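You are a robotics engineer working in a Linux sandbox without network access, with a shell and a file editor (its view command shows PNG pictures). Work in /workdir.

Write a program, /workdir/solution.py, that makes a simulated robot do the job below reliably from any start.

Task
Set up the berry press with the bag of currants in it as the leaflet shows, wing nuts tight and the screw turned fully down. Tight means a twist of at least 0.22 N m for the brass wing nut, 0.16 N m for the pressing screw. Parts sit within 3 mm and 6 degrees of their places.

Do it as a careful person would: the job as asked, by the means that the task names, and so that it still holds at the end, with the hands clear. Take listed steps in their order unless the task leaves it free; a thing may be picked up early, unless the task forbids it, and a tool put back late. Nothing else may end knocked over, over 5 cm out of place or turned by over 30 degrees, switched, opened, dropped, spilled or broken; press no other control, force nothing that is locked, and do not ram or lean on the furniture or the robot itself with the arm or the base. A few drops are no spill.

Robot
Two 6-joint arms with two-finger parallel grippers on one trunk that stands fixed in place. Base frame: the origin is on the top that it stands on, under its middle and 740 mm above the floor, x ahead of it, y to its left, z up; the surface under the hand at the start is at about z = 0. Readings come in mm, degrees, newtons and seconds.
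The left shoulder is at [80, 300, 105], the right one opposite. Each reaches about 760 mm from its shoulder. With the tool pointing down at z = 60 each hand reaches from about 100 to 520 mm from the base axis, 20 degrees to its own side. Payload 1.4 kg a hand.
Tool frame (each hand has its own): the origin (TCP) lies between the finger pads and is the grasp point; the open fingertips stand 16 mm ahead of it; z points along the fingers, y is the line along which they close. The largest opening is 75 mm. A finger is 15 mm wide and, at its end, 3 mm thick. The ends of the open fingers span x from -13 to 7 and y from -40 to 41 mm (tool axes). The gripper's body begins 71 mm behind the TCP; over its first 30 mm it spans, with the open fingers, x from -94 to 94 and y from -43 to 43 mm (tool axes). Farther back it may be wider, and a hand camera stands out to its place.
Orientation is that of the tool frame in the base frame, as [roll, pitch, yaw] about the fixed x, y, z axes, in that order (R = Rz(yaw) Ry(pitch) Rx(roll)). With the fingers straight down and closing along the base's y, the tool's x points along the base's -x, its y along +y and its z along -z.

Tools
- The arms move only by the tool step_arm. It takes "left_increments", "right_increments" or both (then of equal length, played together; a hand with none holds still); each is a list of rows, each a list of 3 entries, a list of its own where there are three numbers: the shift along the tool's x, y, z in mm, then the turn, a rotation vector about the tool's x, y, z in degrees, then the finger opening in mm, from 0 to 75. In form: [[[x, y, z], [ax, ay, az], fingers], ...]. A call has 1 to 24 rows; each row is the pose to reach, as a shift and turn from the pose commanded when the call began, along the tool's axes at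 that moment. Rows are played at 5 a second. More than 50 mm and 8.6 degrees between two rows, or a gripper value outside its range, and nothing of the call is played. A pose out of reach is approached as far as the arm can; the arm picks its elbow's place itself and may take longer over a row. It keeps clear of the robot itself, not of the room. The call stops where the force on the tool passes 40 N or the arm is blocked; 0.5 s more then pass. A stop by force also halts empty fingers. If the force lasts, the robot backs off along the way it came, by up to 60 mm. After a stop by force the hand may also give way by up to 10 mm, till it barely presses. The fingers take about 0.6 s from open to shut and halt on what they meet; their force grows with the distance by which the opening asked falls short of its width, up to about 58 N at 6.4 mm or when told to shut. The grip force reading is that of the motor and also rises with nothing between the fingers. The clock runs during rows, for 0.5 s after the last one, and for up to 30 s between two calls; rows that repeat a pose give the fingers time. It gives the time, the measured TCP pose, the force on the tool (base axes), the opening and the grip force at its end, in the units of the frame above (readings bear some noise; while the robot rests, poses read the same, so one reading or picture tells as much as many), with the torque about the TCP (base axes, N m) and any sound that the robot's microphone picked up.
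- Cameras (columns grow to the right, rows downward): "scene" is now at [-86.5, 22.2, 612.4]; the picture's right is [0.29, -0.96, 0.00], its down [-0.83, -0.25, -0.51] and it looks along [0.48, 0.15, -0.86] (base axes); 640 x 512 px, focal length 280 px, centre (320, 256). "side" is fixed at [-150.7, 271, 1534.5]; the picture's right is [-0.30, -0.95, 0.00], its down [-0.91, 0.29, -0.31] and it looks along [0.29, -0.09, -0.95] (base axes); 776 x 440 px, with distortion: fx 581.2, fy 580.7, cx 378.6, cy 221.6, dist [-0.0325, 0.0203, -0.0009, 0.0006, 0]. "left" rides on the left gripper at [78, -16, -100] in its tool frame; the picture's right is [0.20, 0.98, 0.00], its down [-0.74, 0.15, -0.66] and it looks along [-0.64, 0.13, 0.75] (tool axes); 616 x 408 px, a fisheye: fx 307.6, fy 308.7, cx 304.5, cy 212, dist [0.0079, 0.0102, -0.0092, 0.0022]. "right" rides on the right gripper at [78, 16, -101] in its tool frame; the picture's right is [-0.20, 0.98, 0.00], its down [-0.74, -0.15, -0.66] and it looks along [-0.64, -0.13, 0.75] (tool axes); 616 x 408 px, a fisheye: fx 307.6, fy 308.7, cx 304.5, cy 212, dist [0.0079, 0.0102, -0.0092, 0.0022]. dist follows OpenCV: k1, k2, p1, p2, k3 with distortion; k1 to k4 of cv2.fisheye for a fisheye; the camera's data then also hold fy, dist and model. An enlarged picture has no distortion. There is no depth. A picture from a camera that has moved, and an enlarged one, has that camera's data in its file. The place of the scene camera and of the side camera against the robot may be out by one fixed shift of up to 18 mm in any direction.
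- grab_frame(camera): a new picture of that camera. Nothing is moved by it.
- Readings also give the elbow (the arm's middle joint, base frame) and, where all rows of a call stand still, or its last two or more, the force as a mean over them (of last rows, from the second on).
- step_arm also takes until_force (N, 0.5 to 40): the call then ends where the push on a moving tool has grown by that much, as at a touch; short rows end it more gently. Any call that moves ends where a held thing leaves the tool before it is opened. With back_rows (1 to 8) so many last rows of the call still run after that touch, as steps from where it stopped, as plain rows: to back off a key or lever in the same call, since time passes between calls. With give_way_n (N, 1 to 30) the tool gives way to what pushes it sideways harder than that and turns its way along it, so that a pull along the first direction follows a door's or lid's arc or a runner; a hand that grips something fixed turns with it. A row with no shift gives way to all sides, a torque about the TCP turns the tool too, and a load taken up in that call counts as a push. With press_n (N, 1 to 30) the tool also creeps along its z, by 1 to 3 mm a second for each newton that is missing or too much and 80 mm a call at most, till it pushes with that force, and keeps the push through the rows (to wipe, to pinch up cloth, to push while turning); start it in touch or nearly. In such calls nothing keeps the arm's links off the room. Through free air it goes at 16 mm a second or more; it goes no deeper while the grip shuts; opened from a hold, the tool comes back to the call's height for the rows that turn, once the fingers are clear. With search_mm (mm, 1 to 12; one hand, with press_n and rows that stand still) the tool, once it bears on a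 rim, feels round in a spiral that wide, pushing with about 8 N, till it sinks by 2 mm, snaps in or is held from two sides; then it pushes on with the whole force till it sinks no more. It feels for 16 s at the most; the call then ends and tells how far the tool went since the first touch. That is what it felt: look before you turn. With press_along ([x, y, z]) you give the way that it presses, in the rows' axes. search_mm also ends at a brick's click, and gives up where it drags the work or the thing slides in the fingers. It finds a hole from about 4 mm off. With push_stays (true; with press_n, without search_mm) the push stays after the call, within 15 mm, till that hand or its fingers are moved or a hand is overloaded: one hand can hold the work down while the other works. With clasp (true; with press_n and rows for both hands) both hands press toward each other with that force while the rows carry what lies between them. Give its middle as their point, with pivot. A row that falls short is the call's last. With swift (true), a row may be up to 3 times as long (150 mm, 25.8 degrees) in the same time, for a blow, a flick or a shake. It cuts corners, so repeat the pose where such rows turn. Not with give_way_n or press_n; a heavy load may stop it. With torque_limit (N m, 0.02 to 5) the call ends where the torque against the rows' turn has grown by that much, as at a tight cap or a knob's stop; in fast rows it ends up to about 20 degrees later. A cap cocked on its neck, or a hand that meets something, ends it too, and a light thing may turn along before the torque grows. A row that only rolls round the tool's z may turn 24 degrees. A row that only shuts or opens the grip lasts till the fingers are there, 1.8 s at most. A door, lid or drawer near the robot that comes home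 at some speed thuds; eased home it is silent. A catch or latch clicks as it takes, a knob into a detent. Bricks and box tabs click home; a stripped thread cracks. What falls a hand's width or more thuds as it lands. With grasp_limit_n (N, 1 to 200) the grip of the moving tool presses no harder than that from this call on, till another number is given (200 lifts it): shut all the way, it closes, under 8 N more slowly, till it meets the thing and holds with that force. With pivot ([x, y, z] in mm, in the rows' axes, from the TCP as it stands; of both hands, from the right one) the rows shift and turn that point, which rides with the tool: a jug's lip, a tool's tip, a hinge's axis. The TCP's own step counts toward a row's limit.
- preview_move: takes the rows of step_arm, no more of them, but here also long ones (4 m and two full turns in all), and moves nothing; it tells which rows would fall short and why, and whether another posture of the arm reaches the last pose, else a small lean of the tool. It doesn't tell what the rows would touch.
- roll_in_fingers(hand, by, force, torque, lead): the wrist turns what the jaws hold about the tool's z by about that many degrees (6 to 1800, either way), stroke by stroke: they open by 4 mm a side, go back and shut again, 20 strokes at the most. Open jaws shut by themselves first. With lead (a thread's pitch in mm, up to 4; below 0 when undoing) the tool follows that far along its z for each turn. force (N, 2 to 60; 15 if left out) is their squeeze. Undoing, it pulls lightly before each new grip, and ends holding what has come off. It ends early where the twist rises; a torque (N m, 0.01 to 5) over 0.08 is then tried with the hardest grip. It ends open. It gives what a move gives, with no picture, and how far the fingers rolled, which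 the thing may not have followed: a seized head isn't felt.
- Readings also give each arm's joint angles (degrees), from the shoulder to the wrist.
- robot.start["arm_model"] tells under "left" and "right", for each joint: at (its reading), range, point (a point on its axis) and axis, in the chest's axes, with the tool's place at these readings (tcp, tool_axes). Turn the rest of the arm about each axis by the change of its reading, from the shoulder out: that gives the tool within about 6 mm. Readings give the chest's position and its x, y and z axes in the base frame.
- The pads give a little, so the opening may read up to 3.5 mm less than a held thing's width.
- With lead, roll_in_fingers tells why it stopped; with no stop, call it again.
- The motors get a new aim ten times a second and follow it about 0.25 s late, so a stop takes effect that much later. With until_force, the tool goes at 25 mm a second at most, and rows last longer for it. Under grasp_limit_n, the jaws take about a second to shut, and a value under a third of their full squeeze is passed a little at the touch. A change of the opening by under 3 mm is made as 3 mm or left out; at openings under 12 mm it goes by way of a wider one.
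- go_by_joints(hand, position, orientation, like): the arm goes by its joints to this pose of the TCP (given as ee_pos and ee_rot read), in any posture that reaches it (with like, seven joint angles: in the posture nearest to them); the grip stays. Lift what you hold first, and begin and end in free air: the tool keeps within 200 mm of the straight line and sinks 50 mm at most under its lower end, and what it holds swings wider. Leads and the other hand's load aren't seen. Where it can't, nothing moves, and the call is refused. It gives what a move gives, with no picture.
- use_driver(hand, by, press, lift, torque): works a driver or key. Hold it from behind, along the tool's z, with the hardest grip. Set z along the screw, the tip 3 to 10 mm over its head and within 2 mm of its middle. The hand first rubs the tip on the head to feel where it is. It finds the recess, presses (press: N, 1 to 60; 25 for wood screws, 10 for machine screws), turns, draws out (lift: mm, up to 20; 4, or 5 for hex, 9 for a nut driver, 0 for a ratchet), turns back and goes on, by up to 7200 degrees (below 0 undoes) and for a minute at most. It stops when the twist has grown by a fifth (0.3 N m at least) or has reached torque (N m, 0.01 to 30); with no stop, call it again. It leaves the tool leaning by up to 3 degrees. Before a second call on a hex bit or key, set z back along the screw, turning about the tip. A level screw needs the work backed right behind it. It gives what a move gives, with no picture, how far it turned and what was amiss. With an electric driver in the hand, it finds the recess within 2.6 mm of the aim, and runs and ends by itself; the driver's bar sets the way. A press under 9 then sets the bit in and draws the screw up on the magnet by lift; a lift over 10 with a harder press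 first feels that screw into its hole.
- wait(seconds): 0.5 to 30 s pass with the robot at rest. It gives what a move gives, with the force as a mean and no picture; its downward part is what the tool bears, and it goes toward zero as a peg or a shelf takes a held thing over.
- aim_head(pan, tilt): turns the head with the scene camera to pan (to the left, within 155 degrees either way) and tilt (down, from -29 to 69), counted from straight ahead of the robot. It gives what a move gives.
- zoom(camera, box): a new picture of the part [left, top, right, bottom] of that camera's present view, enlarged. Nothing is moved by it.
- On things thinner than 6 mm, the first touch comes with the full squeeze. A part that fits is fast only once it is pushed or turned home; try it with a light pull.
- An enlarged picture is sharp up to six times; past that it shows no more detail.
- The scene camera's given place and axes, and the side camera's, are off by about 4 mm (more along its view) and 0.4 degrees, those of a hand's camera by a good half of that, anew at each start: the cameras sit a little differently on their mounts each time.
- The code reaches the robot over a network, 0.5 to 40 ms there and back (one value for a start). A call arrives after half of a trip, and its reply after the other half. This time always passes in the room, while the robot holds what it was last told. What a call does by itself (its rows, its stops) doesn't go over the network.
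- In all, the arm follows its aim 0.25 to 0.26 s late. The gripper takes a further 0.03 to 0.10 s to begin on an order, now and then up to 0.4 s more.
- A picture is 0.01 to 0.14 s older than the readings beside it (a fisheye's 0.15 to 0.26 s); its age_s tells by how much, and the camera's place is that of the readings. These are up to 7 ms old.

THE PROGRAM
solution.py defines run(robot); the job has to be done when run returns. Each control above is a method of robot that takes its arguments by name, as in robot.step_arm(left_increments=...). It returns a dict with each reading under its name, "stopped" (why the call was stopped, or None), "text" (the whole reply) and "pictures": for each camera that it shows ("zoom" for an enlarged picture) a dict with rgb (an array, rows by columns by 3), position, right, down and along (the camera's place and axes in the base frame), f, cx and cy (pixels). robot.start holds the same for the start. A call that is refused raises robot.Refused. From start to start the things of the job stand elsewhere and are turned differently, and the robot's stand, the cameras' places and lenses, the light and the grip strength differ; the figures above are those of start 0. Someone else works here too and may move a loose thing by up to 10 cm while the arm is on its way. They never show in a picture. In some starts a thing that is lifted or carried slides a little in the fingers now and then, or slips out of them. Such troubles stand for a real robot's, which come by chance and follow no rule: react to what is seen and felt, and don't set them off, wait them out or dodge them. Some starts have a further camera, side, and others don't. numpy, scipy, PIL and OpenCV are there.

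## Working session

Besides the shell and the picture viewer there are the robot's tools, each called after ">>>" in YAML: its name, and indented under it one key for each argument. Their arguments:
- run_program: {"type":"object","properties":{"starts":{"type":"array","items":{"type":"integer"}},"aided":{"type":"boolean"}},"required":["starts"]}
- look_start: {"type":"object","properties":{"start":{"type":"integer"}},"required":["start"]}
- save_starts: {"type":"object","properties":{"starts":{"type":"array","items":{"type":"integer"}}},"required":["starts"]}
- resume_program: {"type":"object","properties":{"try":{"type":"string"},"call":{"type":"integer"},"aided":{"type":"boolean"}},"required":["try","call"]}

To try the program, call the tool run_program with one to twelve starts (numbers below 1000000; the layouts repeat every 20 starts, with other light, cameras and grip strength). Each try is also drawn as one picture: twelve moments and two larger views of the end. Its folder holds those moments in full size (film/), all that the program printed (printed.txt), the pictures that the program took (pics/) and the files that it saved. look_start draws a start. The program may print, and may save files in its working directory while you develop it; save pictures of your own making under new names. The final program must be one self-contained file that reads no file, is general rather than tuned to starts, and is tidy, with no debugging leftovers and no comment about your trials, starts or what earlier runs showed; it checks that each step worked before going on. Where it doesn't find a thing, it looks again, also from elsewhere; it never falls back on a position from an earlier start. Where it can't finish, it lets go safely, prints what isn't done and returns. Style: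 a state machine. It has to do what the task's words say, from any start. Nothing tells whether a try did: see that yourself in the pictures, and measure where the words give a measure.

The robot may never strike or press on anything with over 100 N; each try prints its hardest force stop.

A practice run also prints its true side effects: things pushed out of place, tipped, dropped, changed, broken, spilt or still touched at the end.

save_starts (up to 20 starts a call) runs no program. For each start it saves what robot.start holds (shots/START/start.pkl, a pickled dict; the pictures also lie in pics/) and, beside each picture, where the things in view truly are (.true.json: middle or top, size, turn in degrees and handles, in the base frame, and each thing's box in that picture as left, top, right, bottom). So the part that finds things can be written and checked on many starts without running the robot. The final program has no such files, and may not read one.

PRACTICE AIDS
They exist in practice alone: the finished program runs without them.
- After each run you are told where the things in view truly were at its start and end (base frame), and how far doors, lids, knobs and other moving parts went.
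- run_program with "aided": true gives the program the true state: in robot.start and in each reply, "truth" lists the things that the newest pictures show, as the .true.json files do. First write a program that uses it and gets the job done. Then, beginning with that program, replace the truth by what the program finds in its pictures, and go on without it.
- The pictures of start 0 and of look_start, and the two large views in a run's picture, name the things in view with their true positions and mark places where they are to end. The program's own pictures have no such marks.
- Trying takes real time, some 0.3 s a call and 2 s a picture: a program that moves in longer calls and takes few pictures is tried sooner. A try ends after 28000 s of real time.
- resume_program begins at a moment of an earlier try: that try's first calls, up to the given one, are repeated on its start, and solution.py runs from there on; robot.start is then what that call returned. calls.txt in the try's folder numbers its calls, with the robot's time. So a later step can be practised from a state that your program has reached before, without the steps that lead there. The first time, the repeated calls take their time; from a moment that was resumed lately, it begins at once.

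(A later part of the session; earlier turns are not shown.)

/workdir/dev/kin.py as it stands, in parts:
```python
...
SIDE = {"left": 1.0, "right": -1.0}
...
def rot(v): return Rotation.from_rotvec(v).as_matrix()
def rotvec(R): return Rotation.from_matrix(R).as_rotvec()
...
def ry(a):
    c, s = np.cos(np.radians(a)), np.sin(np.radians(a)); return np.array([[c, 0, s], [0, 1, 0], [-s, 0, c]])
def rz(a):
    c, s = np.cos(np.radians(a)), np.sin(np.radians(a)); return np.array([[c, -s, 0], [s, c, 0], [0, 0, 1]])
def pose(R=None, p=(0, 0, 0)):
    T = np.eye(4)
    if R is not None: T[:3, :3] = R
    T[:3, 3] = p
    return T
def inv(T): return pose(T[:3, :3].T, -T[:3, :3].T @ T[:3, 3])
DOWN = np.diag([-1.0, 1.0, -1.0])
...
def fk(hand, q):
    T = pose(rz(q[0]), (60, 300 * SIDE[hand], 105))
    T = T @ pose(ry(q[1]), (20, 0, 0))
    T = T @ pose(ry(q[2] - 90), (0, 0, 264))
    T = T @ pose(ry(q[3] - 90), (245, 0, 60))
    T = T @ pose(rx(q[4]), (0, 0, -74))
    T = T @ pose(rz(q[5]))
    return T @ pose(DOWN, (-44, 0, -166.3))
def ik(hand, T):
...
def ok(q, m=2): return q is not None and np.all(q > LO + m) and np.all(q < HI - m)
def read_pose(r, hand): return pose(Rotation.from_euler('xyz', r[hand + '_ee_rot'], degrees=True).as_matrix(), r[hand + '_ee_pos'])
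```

View /workdir/m.png

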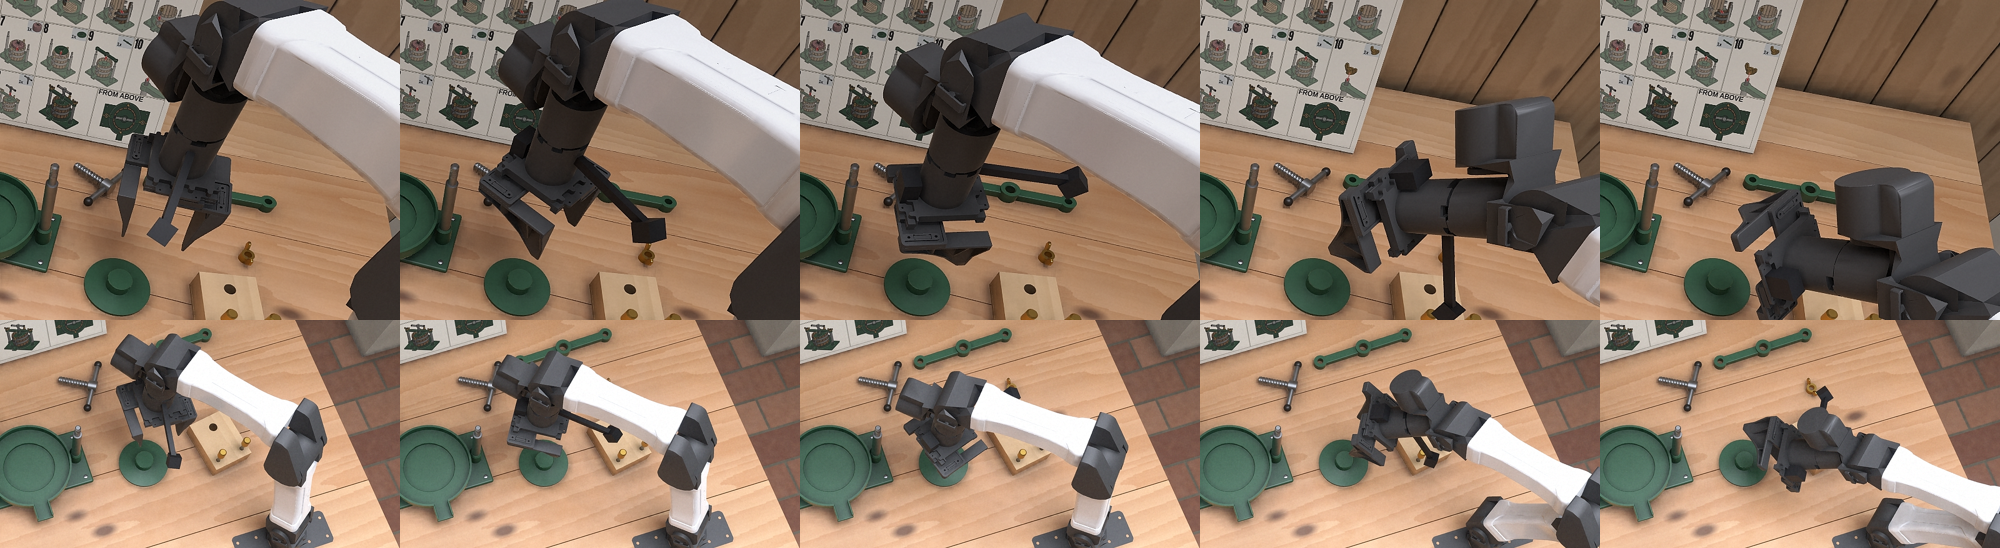

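```bash
cd /workdir; cat > dev/old_helpers.py <<'EOF'
import time, os, pickle
class Dev:
    def __init__(s, robot):
        s.robot=robot; s.r=robot.start; s.C={h:read_pose(s.r,h) for h in SIDE}; s.g={h:75 for h in SIDE}; s.log=[]; s.t0=time.time()
    def path(s,h,Ts,g=None,**kw):
        if g is not None: s.g[h]=g
        for i in range(0,len(Ts),24):
            rows=[]
            for T in Ts[i:i+24]:
                D=inv(s.C[h])@T; rows.append([D[:3,3].tolist(),np.degrees(rotvec(D[:3,:3])).tolist(),s.g[h]])
            s.r=s.robot.step_arm(**{h+'_increments':rows},**kw); s.C[h]=Ts[i:i+24][-1]
            if s.r['stopped']: print('STOP',s.r['stopped']); break
        return s.r
    def line(s,h,T,step=45,**kw):
        A=s.C[h]; v=rotvec(A[:3,:3].T@T[:3,:3])
        n=max(1,int(np.ceil(max(np.linalg.norm(T[:3,3]-A[:3,3])/step,np.degrees(np.linalg.norm(v))/8))))
        return s.path(h,[pose(A[:3,:3]@rot(v*k/n),A[:3,3]+(T[:3,3]-A[:3,3])*k/n) for k in range(1,n+1)],**kw)
    def jmove(s,h,T):
        q0=ik(h,s.C[h]); q1=ik(h,T)
        for n in range(1,200):
            Ts=[fk(h,q0+(q1-q0)*k/n) for k in range(n+1)]
            if all(np.linalg.norm(a[:3,3]-b[:3,3])<48 and np.degrees(np.linalg.norm(rotvec(a[:3,:3].T@b[:3,:3])))<8.4 for a,b in zip(Ts,Ts[1:])): break
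        return s.path(h,Ts[1:]+[Ts[-1]])
    def shot(s,tag,cam,at=None,size=None):
        r=s.robot.grab_frame(camera=cam); p=r['pictures'][cam]
        rd={k:v for k,v in s.r.items() if k not in('pictures','text','arm_model')}
        if at is None: s.log.append((tag,cam,p,rd)); return p
        c=np.array([p['right'],p['down'],p['along']])@(np.array(at)-p['position'])
        if p.get('model')=='fisheye':
            th=np.arctan2(np.hypot(*c[:2]),c[2]); uv=c[:2]/np.hypot(*c[:2])*th*p['f']
        else: uv=c[:2]/c[2]*p['f']
        uv=uv+[p['cx'],p['cy']]; H,W=p['rgb'].shape[:2]
        hh=max(size/2/np.linalg.norm(c)*p['f'],H/12); hw=hh*W/H
        box=[max(0,uv[0]-hw),max(0,uv[1]-hh),min(W,uv[0]+hw),min(H,uv[1]+hh)]
        try: z=s.robot.zoom(camera=cam,box=[float(b) for b in box])['pictures']['zoom']
        except s.robot.Refused as e: print(tag,e); return
        s.log.append((tag,cam,z,rd))
        if cam in SIDE: s.log.append((tag+'_full',cam,p,rd))
        return z
    def save(s): pickle.dump(s.log,open('log.pkl','wb'))
EOF
cat dev/kin.py dev/old_helpers.py > solution.py; cat >> solution.py <<'EOF'
def run(robot):
    np.set_printoptions(precision=2,suppress=True,linewidth=160)
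    d=Dev(robot)
    things={'grid':((413,452,8),130),'halfa':((258,351,45),190),'halfb':((253,495,45),190),'bag':((484,250,37),140),'disc':((298,-83,14),130),'yoke':((535,-211,9),200),'nuta':((68,-123,11),70),'nutb':((414,-279,11),70),'screw':((510,-7,10),150),'holder':((280,-245,40),170),'base':((340,130,60),280)}
    for h in SIDE:
        d.line(h,pose(DOWN,(330,300*SIDE[h],160)))
        d.jmove(h,pose(rz(95*SIDE[h])@ry(-30)@DOWN,(40,620*SIDE[h],240)))
    for pan,tilt in ((0,60),(45,55),(-35,55)):
        d.r=robot.aim_head(pan=pan,tilt=tilt)
        d.shot('full','scene')
        for n,(at,size) in things.items(): d.shot(n,'scene',at,size)
    for n,(at,size) in things.items(): d.shot(n,'side',at,size)
    for h in SIDE:
        for n,(at,size) in things.items():
            if (at[1]>0)!=(h=='left') and n not in('base',): continue
            at=np.array(at,float)
            az=np.degrees(np.arctan2(at[1]-300*SIDE[h],at[0]-60))
            for roll in ((-75,0,75) if n!='base' else (-100,-75,-40,0,40,75,100)):
                for lean in range(0,70,5):
                    R=rz(az)@ry(-lean)@rz(roll)@DOWN
                    dist={'base':210,'halfa':130,'halfb':130,'holder':130,'yoke':110,'bag':130}.get(n,70)
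                    T=pose(R,at-R@np.array([-dist*.2,0,dist]))
                    if ok(ik(h,T),4): break
                else: continue
                near=np.hypot(T[0,3]-340,T[1,3]-130)<230
                if near and T[2,3]<190 and n!='base':
                    T[2,3]=190
                    for lean in range(0,70,5):
                        T[:3,:3]=rz(az)@ry(-lean)@rz(roll)@DOWN
                        if ok(ik(h,T),4): break
                def high(T):
                    a=np.degrees(np.arctan2(T[1,3]-300*SIDE[h],T[0,3]-60)); U=T.copy(); U[2,3]=max(T[2,3],230)
                    for l in range(0,60,3):
                        U[:3,:3]=rz(a)@ry(-l)@rz(-a)@T[:3,:3]
                        if ok(ik(h,U),3): return U
                    return T
                if roll in(-75,-100) and not (n=='base' and roll==-75):
                    d.line(h,high(d.C[h])); d.jmove(h,high(T))
                d.jmove(h,T)
                d.shot(n,h,at,size*1.25)
        d.line(h,high(d.C[h]))
        d.jmove(h,pose(rz(95*SIDE[h])@ry(-30)@DOWN,(40,620*SIDE[h],240)))
    d.save()
    print(time.time()-d.t0)
EOF
```

```text
(no output)
```

>>> run_program:
  starts: [0]

```text
start 0: the program ran to its end; ended at 187 s after 262 calls; force stops 0; side effects: none; picture: runs/004_start0/film.png
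truly, at the start (base frame, mm): wooden drain grid middle [413.0, 452.0, 8.0], turned -98.0 degrees; stave basket half middle [258.0, 351.0, 45.0], turned 93.0 degrees; stave basket half middle [253.0, 495.0, 45.0], turned 85.0 degrees; brass-headed pin middle [248.0, -223.0, 47.0], turned -80.0 degrees; brass-headed pin middle [258.0, -279.0, 47.0], turned -80.0 degrees; tied bag of currants middle [484.0, 250.0, 37.0], turned 4.0 degrees; green pressing disc middle [298.0, -83.0, 14.0], turned 94.0 degrees; green yoke middle [535.0, -211.0, 9.0], turned -88.0 degrees; brass wing nut middle [68.0, -123.0, 11.0], turned 105.0 degrees; brass wing nut middle [414.0, -279.0, 11.0], turned 6.0 degrees; pressing screw middle [510.0, -7.0, 10.0], turned -31.0 degrees; pin holder middle [291.0, -245.0, 20.0], turned -80.0 degrees; berry press leaflet middle [703.0, 104.0, 133.0], turned -90.0 degrees
truly, at the end (base frame, mm): wooden drain grid middle [413.0, 452.0, 8.0], turned -98.0 degrees; stave basket half middle [258.0, 351.0, 45.0], turned 93.0 degrees; stave basket half middle [253.0, 495.0, 45.0], turned 85.0 degrees; brass-headed pin middle [248.0, -223.0, 47.0], turned -80.0 degrees; brass-headed pin middle [258.0, -279.0, 47.0], turned -80.0 degrees; tied bag of currants middle [484.0, 250.0, 37.0], turned 4.0 degrees; green pressing disc middle [298.0, -83.0, 14.0], turned 94.0 degrees; green yoke middle [535.0, -211.0, 9.0], turned -88.0 degrees; brass wing nut middle [68.0, -123.0, 11.0], turned 105.0 degrees; brass wing nut middle [414.0, -279.0, 11.0], turned 6.0 degrees; pressing screw middle [510.0, -7.0, 10.0], turned -31.0 degrees
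halfb -22.780256058338452 is not a number from 0 to 640
229.8797357082367
```

```bash
cd /workdir; cat > dev/sheet.py <<'EOF'
import numpy as np, cv2
def sheet(ims, path, cols=4, w=480, labels=None):
    tiles=[]
    h=int(w*0.72)
    for k,im in enumerate(ims):
        s=min(w/im.shape[1],h/im.shape[0]); t=cv2.resize(im,None,fx=s,fy=s,interpolation=cv2.INTER_AREA)
        T=np.zeros((h,w,3),np.uint8); T[:t.shape[0],:t.shape[1]]=t[:h,:w]
        if labels is not None: cv2.putText(T,str(labels[k]),(4,16),0,.55,(0,0,0),3); cv2.putText(T,str(labels[k]),(4,16),0,.55,(255,255,0),1)
        tiles.append(T)
    while len(tiles)%cols: tiles.append(np.zeros_like(tiles[0]))
    W=np.vstack([np.hstack(tiles[i:i+cols]) for i in range(0,len(tiles),cols)])
    cv2.imwrite(path,W[:,:,::-1])
EOF
python3 -c "
import pickle,sys; sys.path.insert(0,'dev')
from sheet import *
L=pickle.load(open('runs/004_start0/log.pkl','rb'))
print([(i,t,c) for i,(t,c,p,r) in enumerate(L) if '_full' not in t])
for i in (44,45): print({k:v for k,v in L[i][2].items() if k!='rgb'})
idx=[i for i,(t,c,p,r) in enumerate(L) if c in('left','right') and t in ('grid','halfa','halfb','bag')]
sheet([L[i][2]['rgb'] for i in idx],'m.png',3,600,idx)
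"
```

```text
[(0, 'full', 'scene'), (1, 'grid', 'scene'), (2, 'halfa', 'scene'), (3, 'halfb', 'scene'), (4, 'bag', 'scene'), (5, 'disc', 'scene'), (6, 'yoke', 'scene'), (7, 'nuta', 'scene'), (8, 'nutb', 'scene'), (9, 'screw', 'scene'), (10, 'holder', 'scene'), (11, 'base', 'scene'), (12, 'full', 'scene'), (13, 'grid', 'scene'), (14, 'halfa', 'scene'), (15, 'halfb', 'scene'), (16, 'bag', 'scene'), (17, 'disc', 'scene'), (18, 'yoke', 'scene'), (19, 'nuta', 'scene'), (20, 'nutb', 'scene'), (21, 'screw', 'scene'), (22, 'holder', 'scene'), (23, 'base', 'scene'), (24, 'full', 'scene'), (25, 'grid', 'scene'), (26, 'halfa', 'scene'), (27, 'bag', 'scene'), (28, 'disc', 'scene'), (29, 'yoke', 'scene'), (30, 'nuta', 'scene'), (31, 'nutb', 'scene'), (32, 'screw', 'scene'), (33, 'holder', 'scene'), (34, 'base', 'scene'), (35, 'grid', 'side'), (36, 'halfa', 'side'), (37, 'halfb', 'side'), (38, 'bag', 'side'), (39, 'disc', 'side'), (40, 'yoke', 'side'), (41, 'nuta', 'side'), (42, 'nutb', 'side'), (43, 'screw', 'side'), (44, 'holder', 'side'), (45, 'base', 'side'), (46, 'grid', 'left'), (48, 'grid', 'left'), (50, 'grid', 'left'), (52, 'halfa', 'left'), (54, 'halfa', 'left'), (56, 'halfa', 'left'), (58, 'halfb', 'left'), (60, 'halfb', 'left'), (62, 'halfb', 'left'), (64, 'bag', 'left'), (66, 'bag', 'left'), (68, 'bag', 'left'), (70, 'base', 'left'), (72, 'base', 'left'), (74, 'base', 'left'), (76, 'base', 'left'), (78, 'base', 'left'), (80, 'base', 'left'), (82, 'base', 'left'), (84, 'disc', 'right'), (86, 'disc', 'right'), (88, 'disc', 'right'), (90, 'yoke', 'right'), (92, 'yoke', 'right'), (94, 'yoke', 'right'), (96, 'nuta', 'right'), (98, 'nuta', 'right'), (100, 'nuta', 'right'), (102, 'nutb', 'right'), (104, 'nutb', 'right'), (106, 'nutb', 'right'), (108, 'screw', 'right'), (110, 'screw',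 'right'), (112, 'screw', 'right'), (114, 'holder', 'right'), (116, 'holder', 'right'), (118, 'holder', 'right'), (120, 'base', 'right'), (122, 'base', 'right'), (124, 'base', 'right'), (126, 'base', 'right'), (128, 'base', 'right'), (130, 'base', 'right'), (132, 'base', 'right')]
{'position': array([-150.7,  271. , 1534.5]), 'right': array([-0.3021, -0.9533,  0.    ]), 'down': array([-0.9077,  0.2876, -0.3055]), 'along': array([ 0.2913, -0.0923, -0.9522]), 'f': 3471.7, 'cx': -400.8, 'cy': 401.5, 'age_s': 0.126}
{'position': array([-150.7,  271. , 1534.5]), 'right': array([-0.3021, -0.9533,  0.    ]), 'down': array([-0.9077,  0.2876, -0.3055]), 'along': array([ 0.2913, -0.0923, -0.9522]), 'f': 2449.5, 'cx': 409.7, 'cy': 277.0, 'age_s': 0.106}
```

View /workdir/m.png

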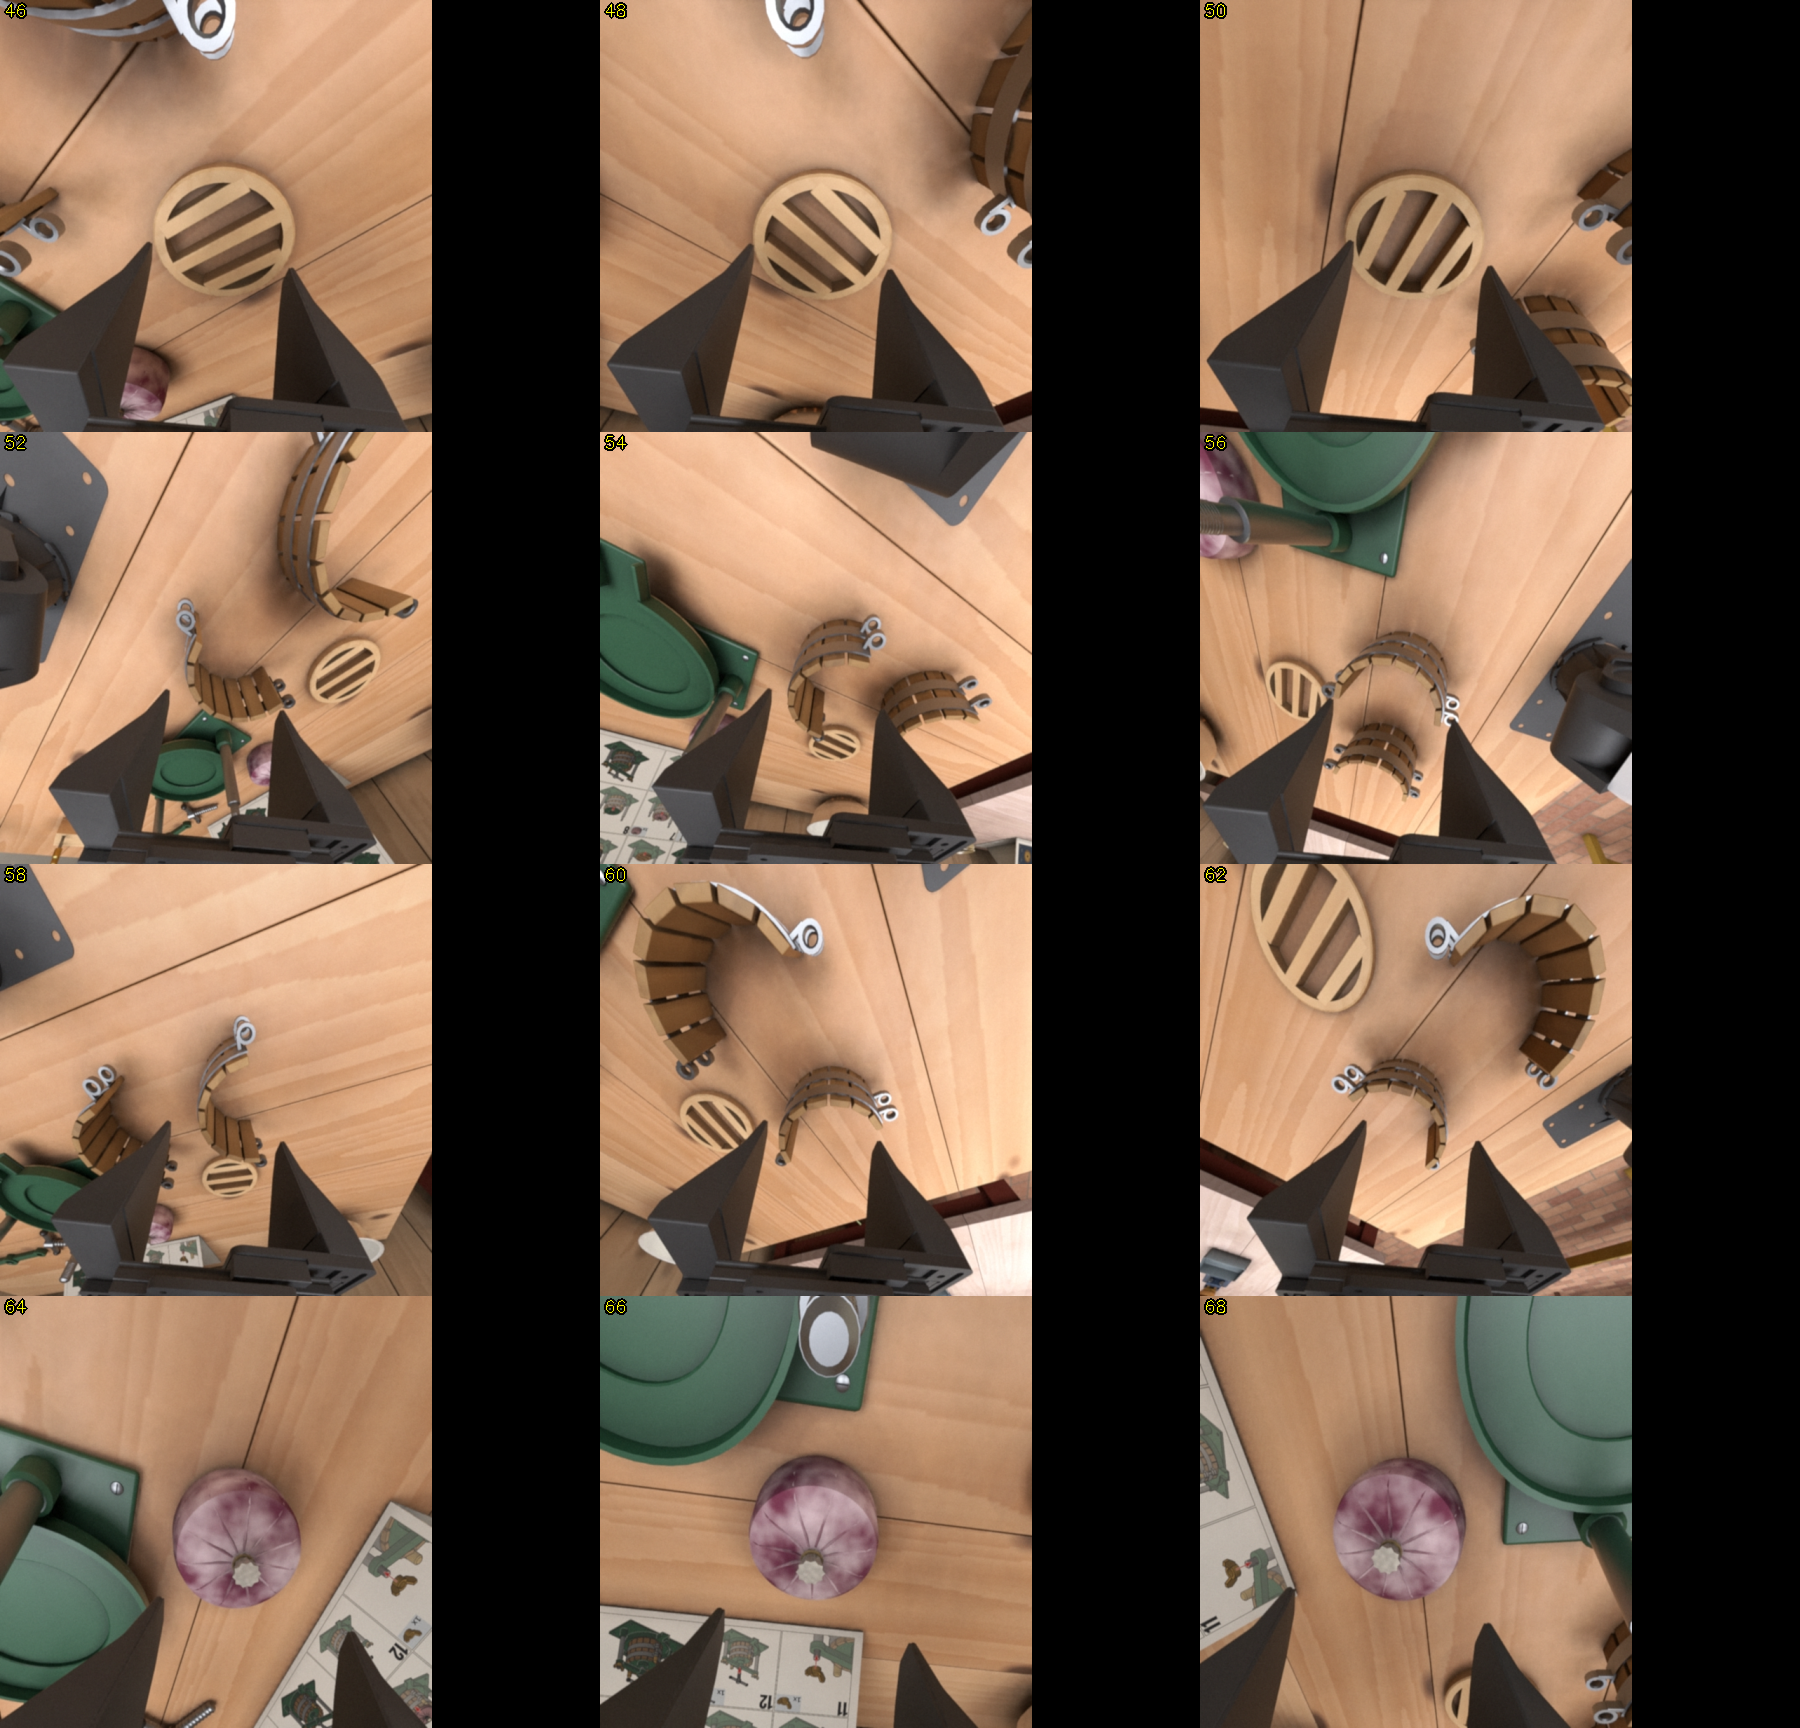

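```bash
cd /workdir; sed -i 's/h=int(w\*0.72)/h=int(w*asp)/; s/labels=None)/labels=None, asp=.8)/' dev/sheet.py; python3 -c "
import pickle,sys; sys.path.insert(0,'dev')
from sheet import *
L=pickle.load(open('runs/004_start0/log.pkl','rb'))
print({k:(v if k!='rgb' else v.shape) for k,v in L[46][2].items()});print({k:(v if k!='rgb' else v.shape) for k,v in L[47][2].items()})
idx=[14,15,16,96,102,106,108,92,116]
sheet([L[i][2]['rgb'] for i in idx],'m.png',3,540,idx,.85)
"
```

```text
{'position': array([342.1, 513.4, 180.6]), 'right': array([0.6411, 0.7675, 0.0075]), 'down': array([ 0.5769, -0.4883,  0.6547]), 'along': array([ 0.5061, -0.4154, -0.7559]), 'f': 362.7, 'cx': 318.2, 'cy': 422.0, 'age_s': 0.213, 'rgb': (616, 616, 3)}
{'position': array([342.1, 513.4, 180.6]), 'right': array([0.6411, 0.7675, 0.0075]), 'down': array([ 0.5769, -0.4883,  0.6547]), 'along': array([ 0.5061, -0.4154, -0.7559]), 'f': 307.6, 'cx': 304.5, 'cy': 212.0, 'fy': 308.7, 'dist': array([ 0.0079,  0.0102, -0.0092,  0.0022]), 'model': 'fisheye', 'age_s': 0.206, 'rgb': (408, 616, 3)}
```

View /workdir/m.png

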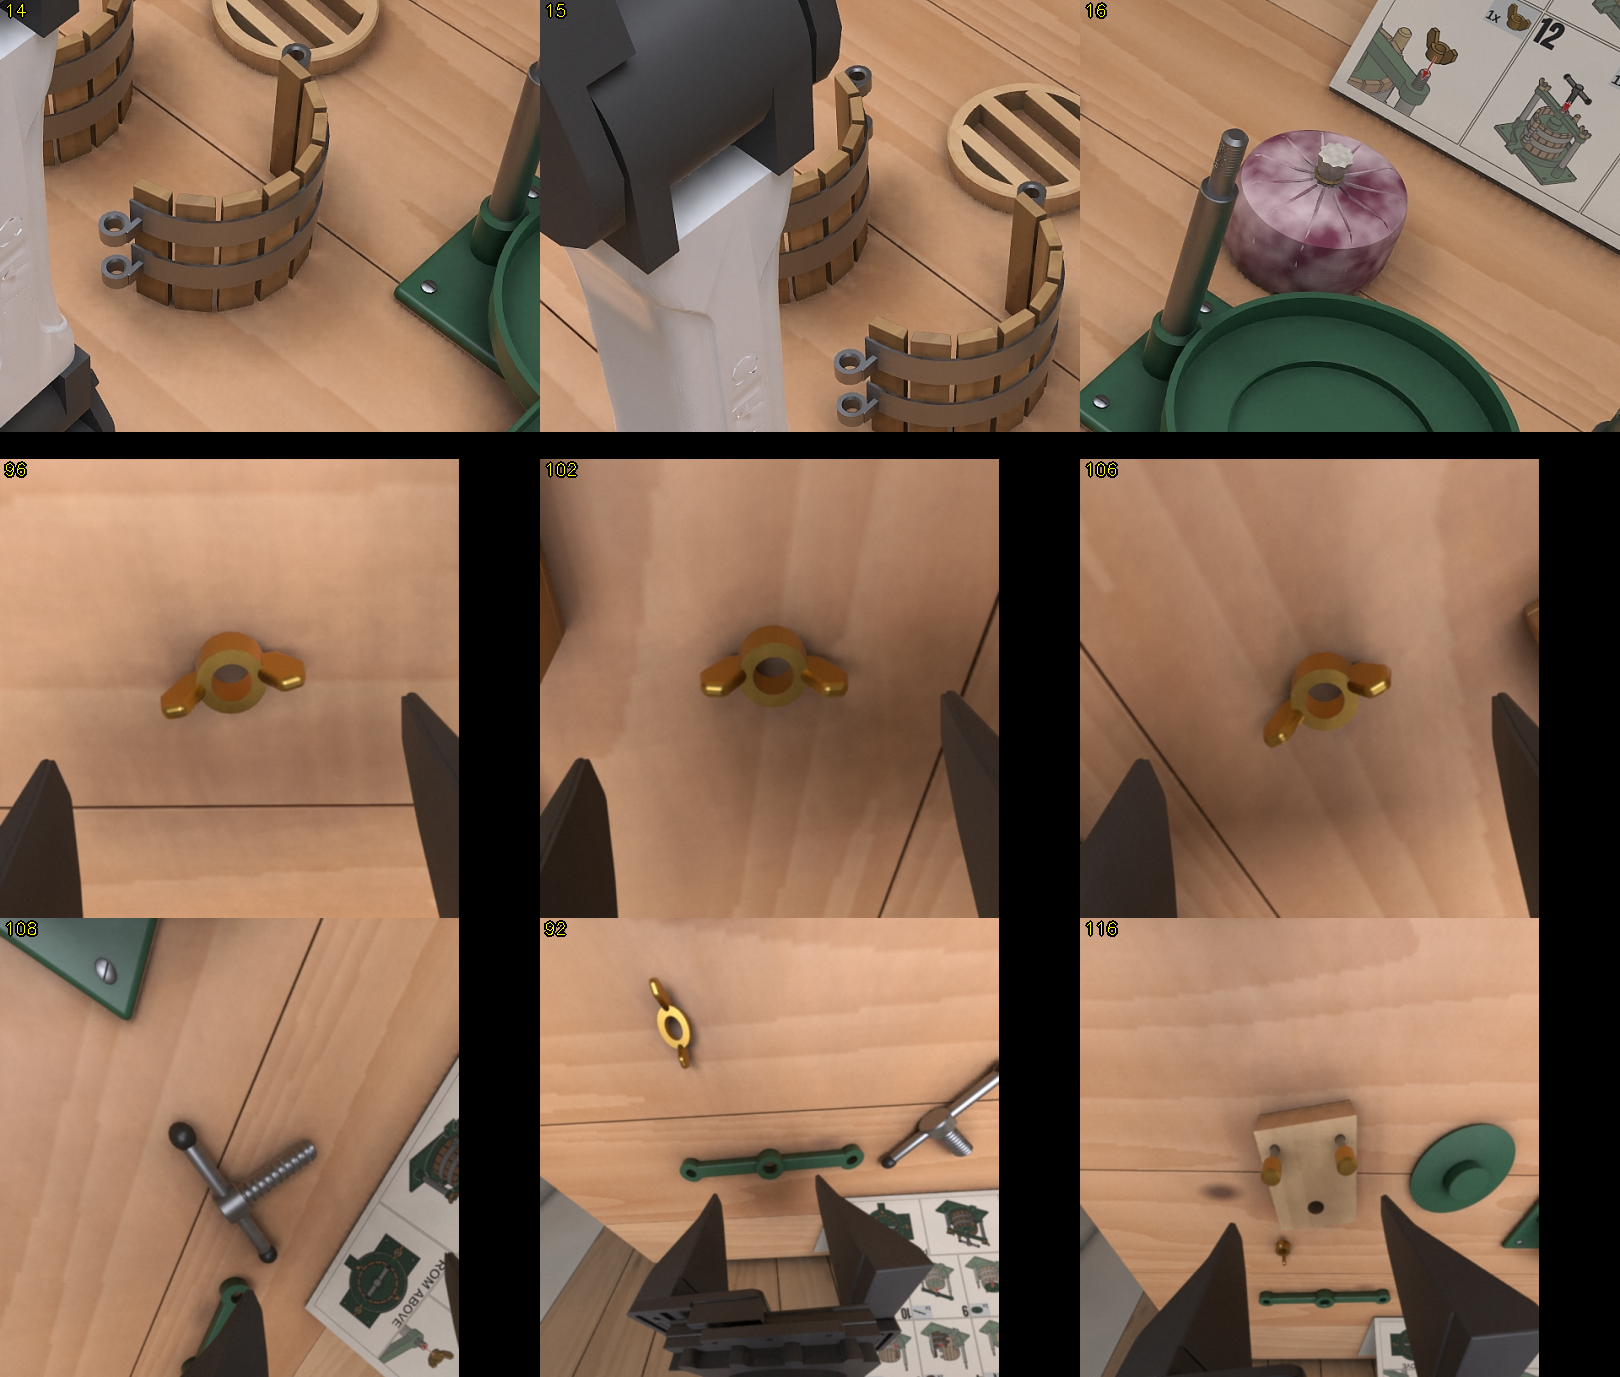

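```bash
cd /workdir; cat > dev/calcore.py <<'EOF'
import sys,pickle; sys.path.insert(0,'/workdir/dev')
from kin import *
import cv2
from scipy.spatial import ConvexHull
np.set_printoptions(precision=2,suppress=True,linewidth=170)
def lathe(profile, n=24, T=None, arc=None):
    """profile anticlockwise in (r,z)"""
    prof=np.array(profile,float); m=len(prof)
    a=np.radians(np.linspace(*arc,n+1)) if arc else np.arange(n)*2*np.pi/n
    grow=2/(1+np.cos((a[1]-a[0])/2))
    r=np.maximum(prof[:,0]*grow,1e-4)
    V=np.stack([np.outer(np.cos(a),r),np.outer(np.sin(a),r),np.tile(prof[:,1],(len(a),1))],-1).reshape(-1,3)
    F=[]
    for i in range(n):
        k=(i+1)%len(a)
        for j in range(m):
            l=(j+1)%m
            F+=[(i*m+j,k*m+j,k*m+l),(i*m+j,k*m+l,i*m+l)]
    if arc:
        for j in range(1,m-1): F+=[(0,j,j+1),(n*m,n*m+j+1,n*m+j)]
    if T is not None: V=V@T[:3,:3].T+T[:3,3]
    return V,np.array(F)
def prism(poly,z0,z1,T=None):
    p=np.array(poly,float); m=len(p)
    V=np.vstack([np.c_[p,np.full(m,z0)],np.c_[p,np.full(m,z1)]])
    F=[]
    for j in range(m):
        l=(j+1)%m; F+=[(j,l,m+l),(j,m+l,m+j)]
    for j in range(1,m-1): F+=[(0,j+1,j),(m,m+j,m+j+1)]
    if T is not None: V=V@T[:3,:3].T+T[:3,3]
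    return V,np.array(F)
def box(x0,x1,y0,y1,z0,z1,T=None): return prism([(x0,y0),(x1,y0),(x1,y1),(x0,y1)],z0,z1,T)
def rod(r,z0,z1,n=24,T=None): return lathe([(0,z0),(r,z0),(r,z1),(0,z1)],n,T)
def tube(ri,ro,z0,z1,n=24,T=None,arc=None): return lathe([(ri,z0),(ro,z0),(ro,z1),(ri,z1)],n,T,arc)
def ball(r,T=None): return lathe([(r*np.sin(a),-r*np.cos(a)) for a in np.linspace(0,np.pi,10)],18,T)
def at(x=0,y=0,z=0,R=None): return pose(R,(x,y,z))
def verts(solids): return np.vstack([s[0] for s in solids])
class Shape:
    def __init__(s,solids):
        s.V=verts(solids); off=np.cumsum([0]+[len(v) for v,f in solids])
        F=np.vstack([f+o for (v,f),o in zip(solids,off)])
        N=np.cross(s.V[F[:,1]]-s.V[F[:,0]],s.V[F[:,2]]-s.V[F[:,0]]); A=np.linalg.norm(N,axis=1)
        keep=A>5e-3; s.F=F[keep]; s.N=N[keep]/A[keep,None]
        E={}
        for i,f in enumerate(s.F):
            for a,b in ((0,1),(1,2),(2,0)): E.setdefault((min(f[a],f[b]),max(f[a],f[b])),[]).append(i)
        e=np.array([k+tuple(v) for k,v in E.items() if len(v)==2])
        c=(s.N[e[:,2]]*s.N[e[:,3]]).sum(1); k=c<0.9995
        s.E=e[k]; s.crease=c[k]<0.85
def apply(T,P): return P@T[:3,:3].T+T[:3,3]
class Pic:
    def __init__(s,d):
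        s.rgb=d['rgb']; s.f=np.array([d['f'],d.get('fy',d['f'])]); s.c=np.array([d['cx'],d['cy']])-.5
        s.model=d.get('model'); s.k=d.get('dist')
        U,_,Vt=np.linalg.svd(np.array([d['right'],d['down'],d['along']]).T)
        s.pose=pose(U@Vt,d['position'])
        s.img=cv2.GaussianBlur(np.sqrt(s.rgb.astype(np.float32)/255),(0,0),.7)
    def project(s,P):
        if s.model=='fisheye':
            r=np.hypot(P[:,0],P[:,1])+1e-9; t=np.arctan2(r,P[:,2]); t2=t*t
            return P[:,:2]*(t*(1+t2*(s.k[0]+t2*(s.k[1]+t2*(s.k[2]+t2*s.k[3]))))/r)[:,None]*s.f+s.c
        return P[:,:2]/np.maximum(P[:,2:],1e-3)*s.f+s.c
    def back(s,u,v,z,T=None):
        T=s.pose if T is None else T
        d=T[:3,:3]@np.r_[(np.array([u,v])-s.c)/s.f,1]; return T[:3,3]+d*(z-T[2,3])/d[2]
def hidden(P,bodies,tol=.4):
    out=np.zeros(len(P),bool); L=np.linalg.norm(P,axis=1); D=(P/L[:,None]).astype(np.float32)
    for sh,T in bodies:
        V=apply(T,sh.V); N=sh.N@T[:3,:3].T; h=(V[sh.F[:,0]]*N).sum(1); k=h<0
        c=V.mean(0); R=np.linalg.norm(V-c,axis=1).max(); idx=np.nonzero(~out&(np.linalg.norm(np.cross(D,c),axis=1)<R))[0]
        if not len(idx): continue
        a,b,c=(V[sh.F[k,i]] for i in range(3)); d=D[idx]
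        ins=(d@np.cross(a,b).T.astype(np.float32)<=0)&(d@np.cross(b,c).T.astype(np.float32)<=0)&(d@np.cross(c,a).T.astype(np.float32)<=0)
        i,j=np.nonzero(ins); dn=(d[i]*N[k][j]).sum(1)
        t=h[k][j]/np.minimum(dn,-1e-9)
        out[idx[i[(t<L[idx[i]]-tol)&((L[idx[i]]-t)*-dn>.05)]]]=True
    return out
def outline(pic,sh,T,bodies,pitch=5):
    V=apply(T,sh.V); front=(V[sh.F[:,0]]*(sh.N@T[:3,:3].T)).sum(1)<0
    f1,f2=front[sh.E[:,2]],front[sh.E[:,3]]
    E=sh.E[(f1!=f2)|(sh.crease&f1)]
    E=E[(V[E[:,0],2]>15)&(V[E[:,1],2]>15)]
    ln=np.minimum(np.linalg.norm(pic.project(V[E[:,0]])-pic.project(V[E[:,1]]),axis=1),1500)/pitch
    cum=np.r_[0,np.cumsum(ln)]; u=np.arange(.5,cum[-1]); i=np.searchsorted(cum,u)-1; w=((u-cum[i])/ln[i])[:,None]
    a,b=E[i,0],E[i,1]; P=V[a]*(1-w)+V[b]*w; uv=pic.project(P); H,W=pic.rgb.shape[:2]
    k=(uv[:,0]>4)&(uv[:,0]<W-5)&(uv[:,1]>4)&(uv[:,1]<H-5)
    k[k]=~hidden(P[k],bodies)
    a,b,w,P,uv=a[k],b[k],w[k],P[k],uv[k]
    t=V[b]-V[a]; t=pic.project(P+t/np.linalg.norm(t,axis=1)[:,None]*.05)-uv; t/=np.linalg.norm(t,axis=1)[:,None]+1e-12
    return a,b,w,uv,np.c_[-t[:,1],t[:,0]]
def profiles(pic,uv,n,reach):
    d=np.arange(-reach-2,reach+3,dtype=float); t=np.c_[n[:,1],-n[:,0]]
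    acc=0
    for o in (-1.5,0,1.5):
        m=(uv[:,None]+t[:,None]*o+n[:,None]*d[None,:,None]).astype(np.float32)
        acc=acc+cv2.remap(pic.img,m[...,0],m[...,1],cv2.INTER_LINEAR,borderMode=cv2.BORDER_REPLICATE)
    return np.linalg.norm(acc[:,2:]-acc[:,:-2],axis=2)/3
def peaks(pic,uv,n,reach):
    g=profiles(pic,uv,n,reach); a,b,c=g[:,:-2],g[:,1:-1],g[:,2:]
    pk=(b>a)&(b>=c); pos=np.arange(-reach,reach+1)+np.where(pk,.5*(a-c)/np.minimum(a-2*b+c,-1e-9),0)
    return pos,np.where(pk,b*b/(b*b+.05**2),0)
def draw(pic,bodies,scale=1,pitch=3):
    im=cv2.resize(pic.rgb,None,fx=scale,fy=scale,interpolation=cv2.INTER_CUBIC).copy()
    for sh,T in bodies:
        uv=outline(pic,sh,T,bodies,pitch/scale)[3]
        for u,v in ((uv+.5)*scale-.5).round().astype(int): im[v,u]=(0,255,255)
    return im
EOF
python3 -c "
import sys; sys.path.insert(0,'dev')
from calcore import *
L=pickle.load(open('runs/004_start0/log.pkl','rb'))
import json
from PIL import Image
d=json.load(open('runs/002_start0/pics/006_zoom.json')); d['rgb']=np.array(Image.open('runs/002_start0/pics/006_zoom.png')); p=Pic(d)
for n,(u,v,z) in dict(c1=(56,356,8),c2=(487,462,8),c3=(533,291,8),b1=(85,337,9),b2=(468,432,9),b3=(143,214,9),sp1=(200,460,18),sp2=(262,474,18)).items(): print(n,p.back(u,v,z))
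for z in (130,140,150,160,170): print(z,p.back(87,46,z),p.back(512,139,z),'sh',p.back(96,101,z),p.back(503,194,z))
for z in (14,18,22,26,30,34): print(z,'rimL,R',p.back(133,280,z),p.back(461,280,z),'rec',p.back(200,292,z),p.back(396,292,z), 'far/near rim',p.back(297,152,z),p.back(297,411,z),'rec',p.back(297,217,z),p.back(297,371,z))
for z in (30,35,40,45): print(z,p.back(478,328,z),p.back(456,328,z),p.back(502,332,z))
d=json.load(open('runs/002_start0/pics/008_zoom.json')); d['rgb']=np.array(Image.open('runs/002_start0/pics/008_zoom.png')); p=Pic(d)
print('yoke',p.back(252,219,16),p.back(585,284,16),p.back(418,246,18))
"
```

```text
c1 [292.78 286.69   8.  ]
c2 [294.62  46.57   8.  ]
c3 [411.87  47.77   8.  ]
b1 [308.66 275.94   9.  ]
b2 [309.14  60.33   9.  ]
b3 [401.07 276.71   9.  ]
sp1 [247.04 186.84  18.  ]
sp2 [248.27 153.92  18.  ]
130 [399.97 292.11 130.  ] [399.38  72.16 130.  ] sh [365.15 273.48 130.  ] [363.72  68.41 130.  ]
140 [389.88 286.51 140.  ] [389.31  71.13 140.  ] sh [355.79 268.27 140.  ] [354.39  67.45 140.  ]
150 [379.8  280.92 150.  ] [379.23  70.09 150.  ] sh [346.43 263.06 150.  ] [345.06  66.5  150.  ]
160 [369.72 275.32 160.  ] [369.16  69.05 160.  ] sh [337.06 257.86 160.  ] [335.73  65.54 160.  ]
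170 [359.63 269.73 170.  ] [359.09  68.02 170.  ] sh [327.7  252.65 170.  ] [326.39  64.58 170.  ]
14 rimL,R [349.94 262.9   14.  ] [402.92  87.65  14.  ] rec [352.75 224.28  14.  ] [384.23 120.15  14.  ] far/near rim [468.95 204.09  14.  ] [292.63 149.18  14.  ] rec [420.53 189.01  14.  ] [317.16 156.82  14.  ]
18 rimL,R [347.03 261.29  18.  ] [399.65  87.22  18.  ] rec [349.81 222.93  18.  ] [381.08 119.5   18.  ] far/near rim [465.24 202.87  18.  ] [290.09 148.33  18.  ] rec [417.14 187.89  18.  ] [314.46 155.92  18.  ]
22 rimL,R [344.11 259.68  22.  ] [396.38  86.78  22.  ] rec [346.87 221.58  22.  ] [377.93 118.84  22.  ] far/near rim [461.53 201.65  22.  ] [287.56 147.48  22.  ] rec [413.75 186.78  22.  ] [311.77 155.02  22.  ]
26 rimL,R [341.19 258.07  26.  ] [393.1   86.34  26.  ] rec [343.94 220.23  26.  ] [374.79 118.19  26.  ] far/near rim [457.81 200.44  26.  ] [285.02 146.63  26.  ] rec [410.36 185.66  26.  ] [309.07 154.12  26.  ]
30 rimL,R [338.27 256.46  30.  ] [389.83  85.9   30.  ] rec [341.   218.88  30.  ] [371.64 117.54  30.  ] far/near rim [454.1  199.22  30.  ] [282.49 145.78  30.  ] rec [406.97 184.55  30.  ] [306.37 153.22  30.  ]
34 rimL,R [335.36 254.85  34.  ] [386.56  85.47  34.  ] rec [338.07 217.53  34.  ] [368.49 116.88  34.  ] far/near rim [450.39 198.01  34.  ] [279.95 144.93  34.  ] rec [403.58 183.43  34.  ] [303.67 152.32  34.  ]
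30 [360.85  69.48  30.  ] [357.46  80.67  30.  ] [361.95  56.68  30.  ]
35 [357.01  69.08  35.  ] [353.65  80.17  35.  ] [358.1   56.39  35.  ]
40 [353.16  68.67  40.  ] [349.84  79.66  40.  ] [354.25  56.09  40.  ]
45 [349.32  68.26  45.  ] [346.03  79.16  45.  ] [350.4  55.8  45. ]
yoke [532.29 -88.81  16.  ] [ 537.47 -286.82   16.  ] [ 537.3  -188.24   18.  ]
```

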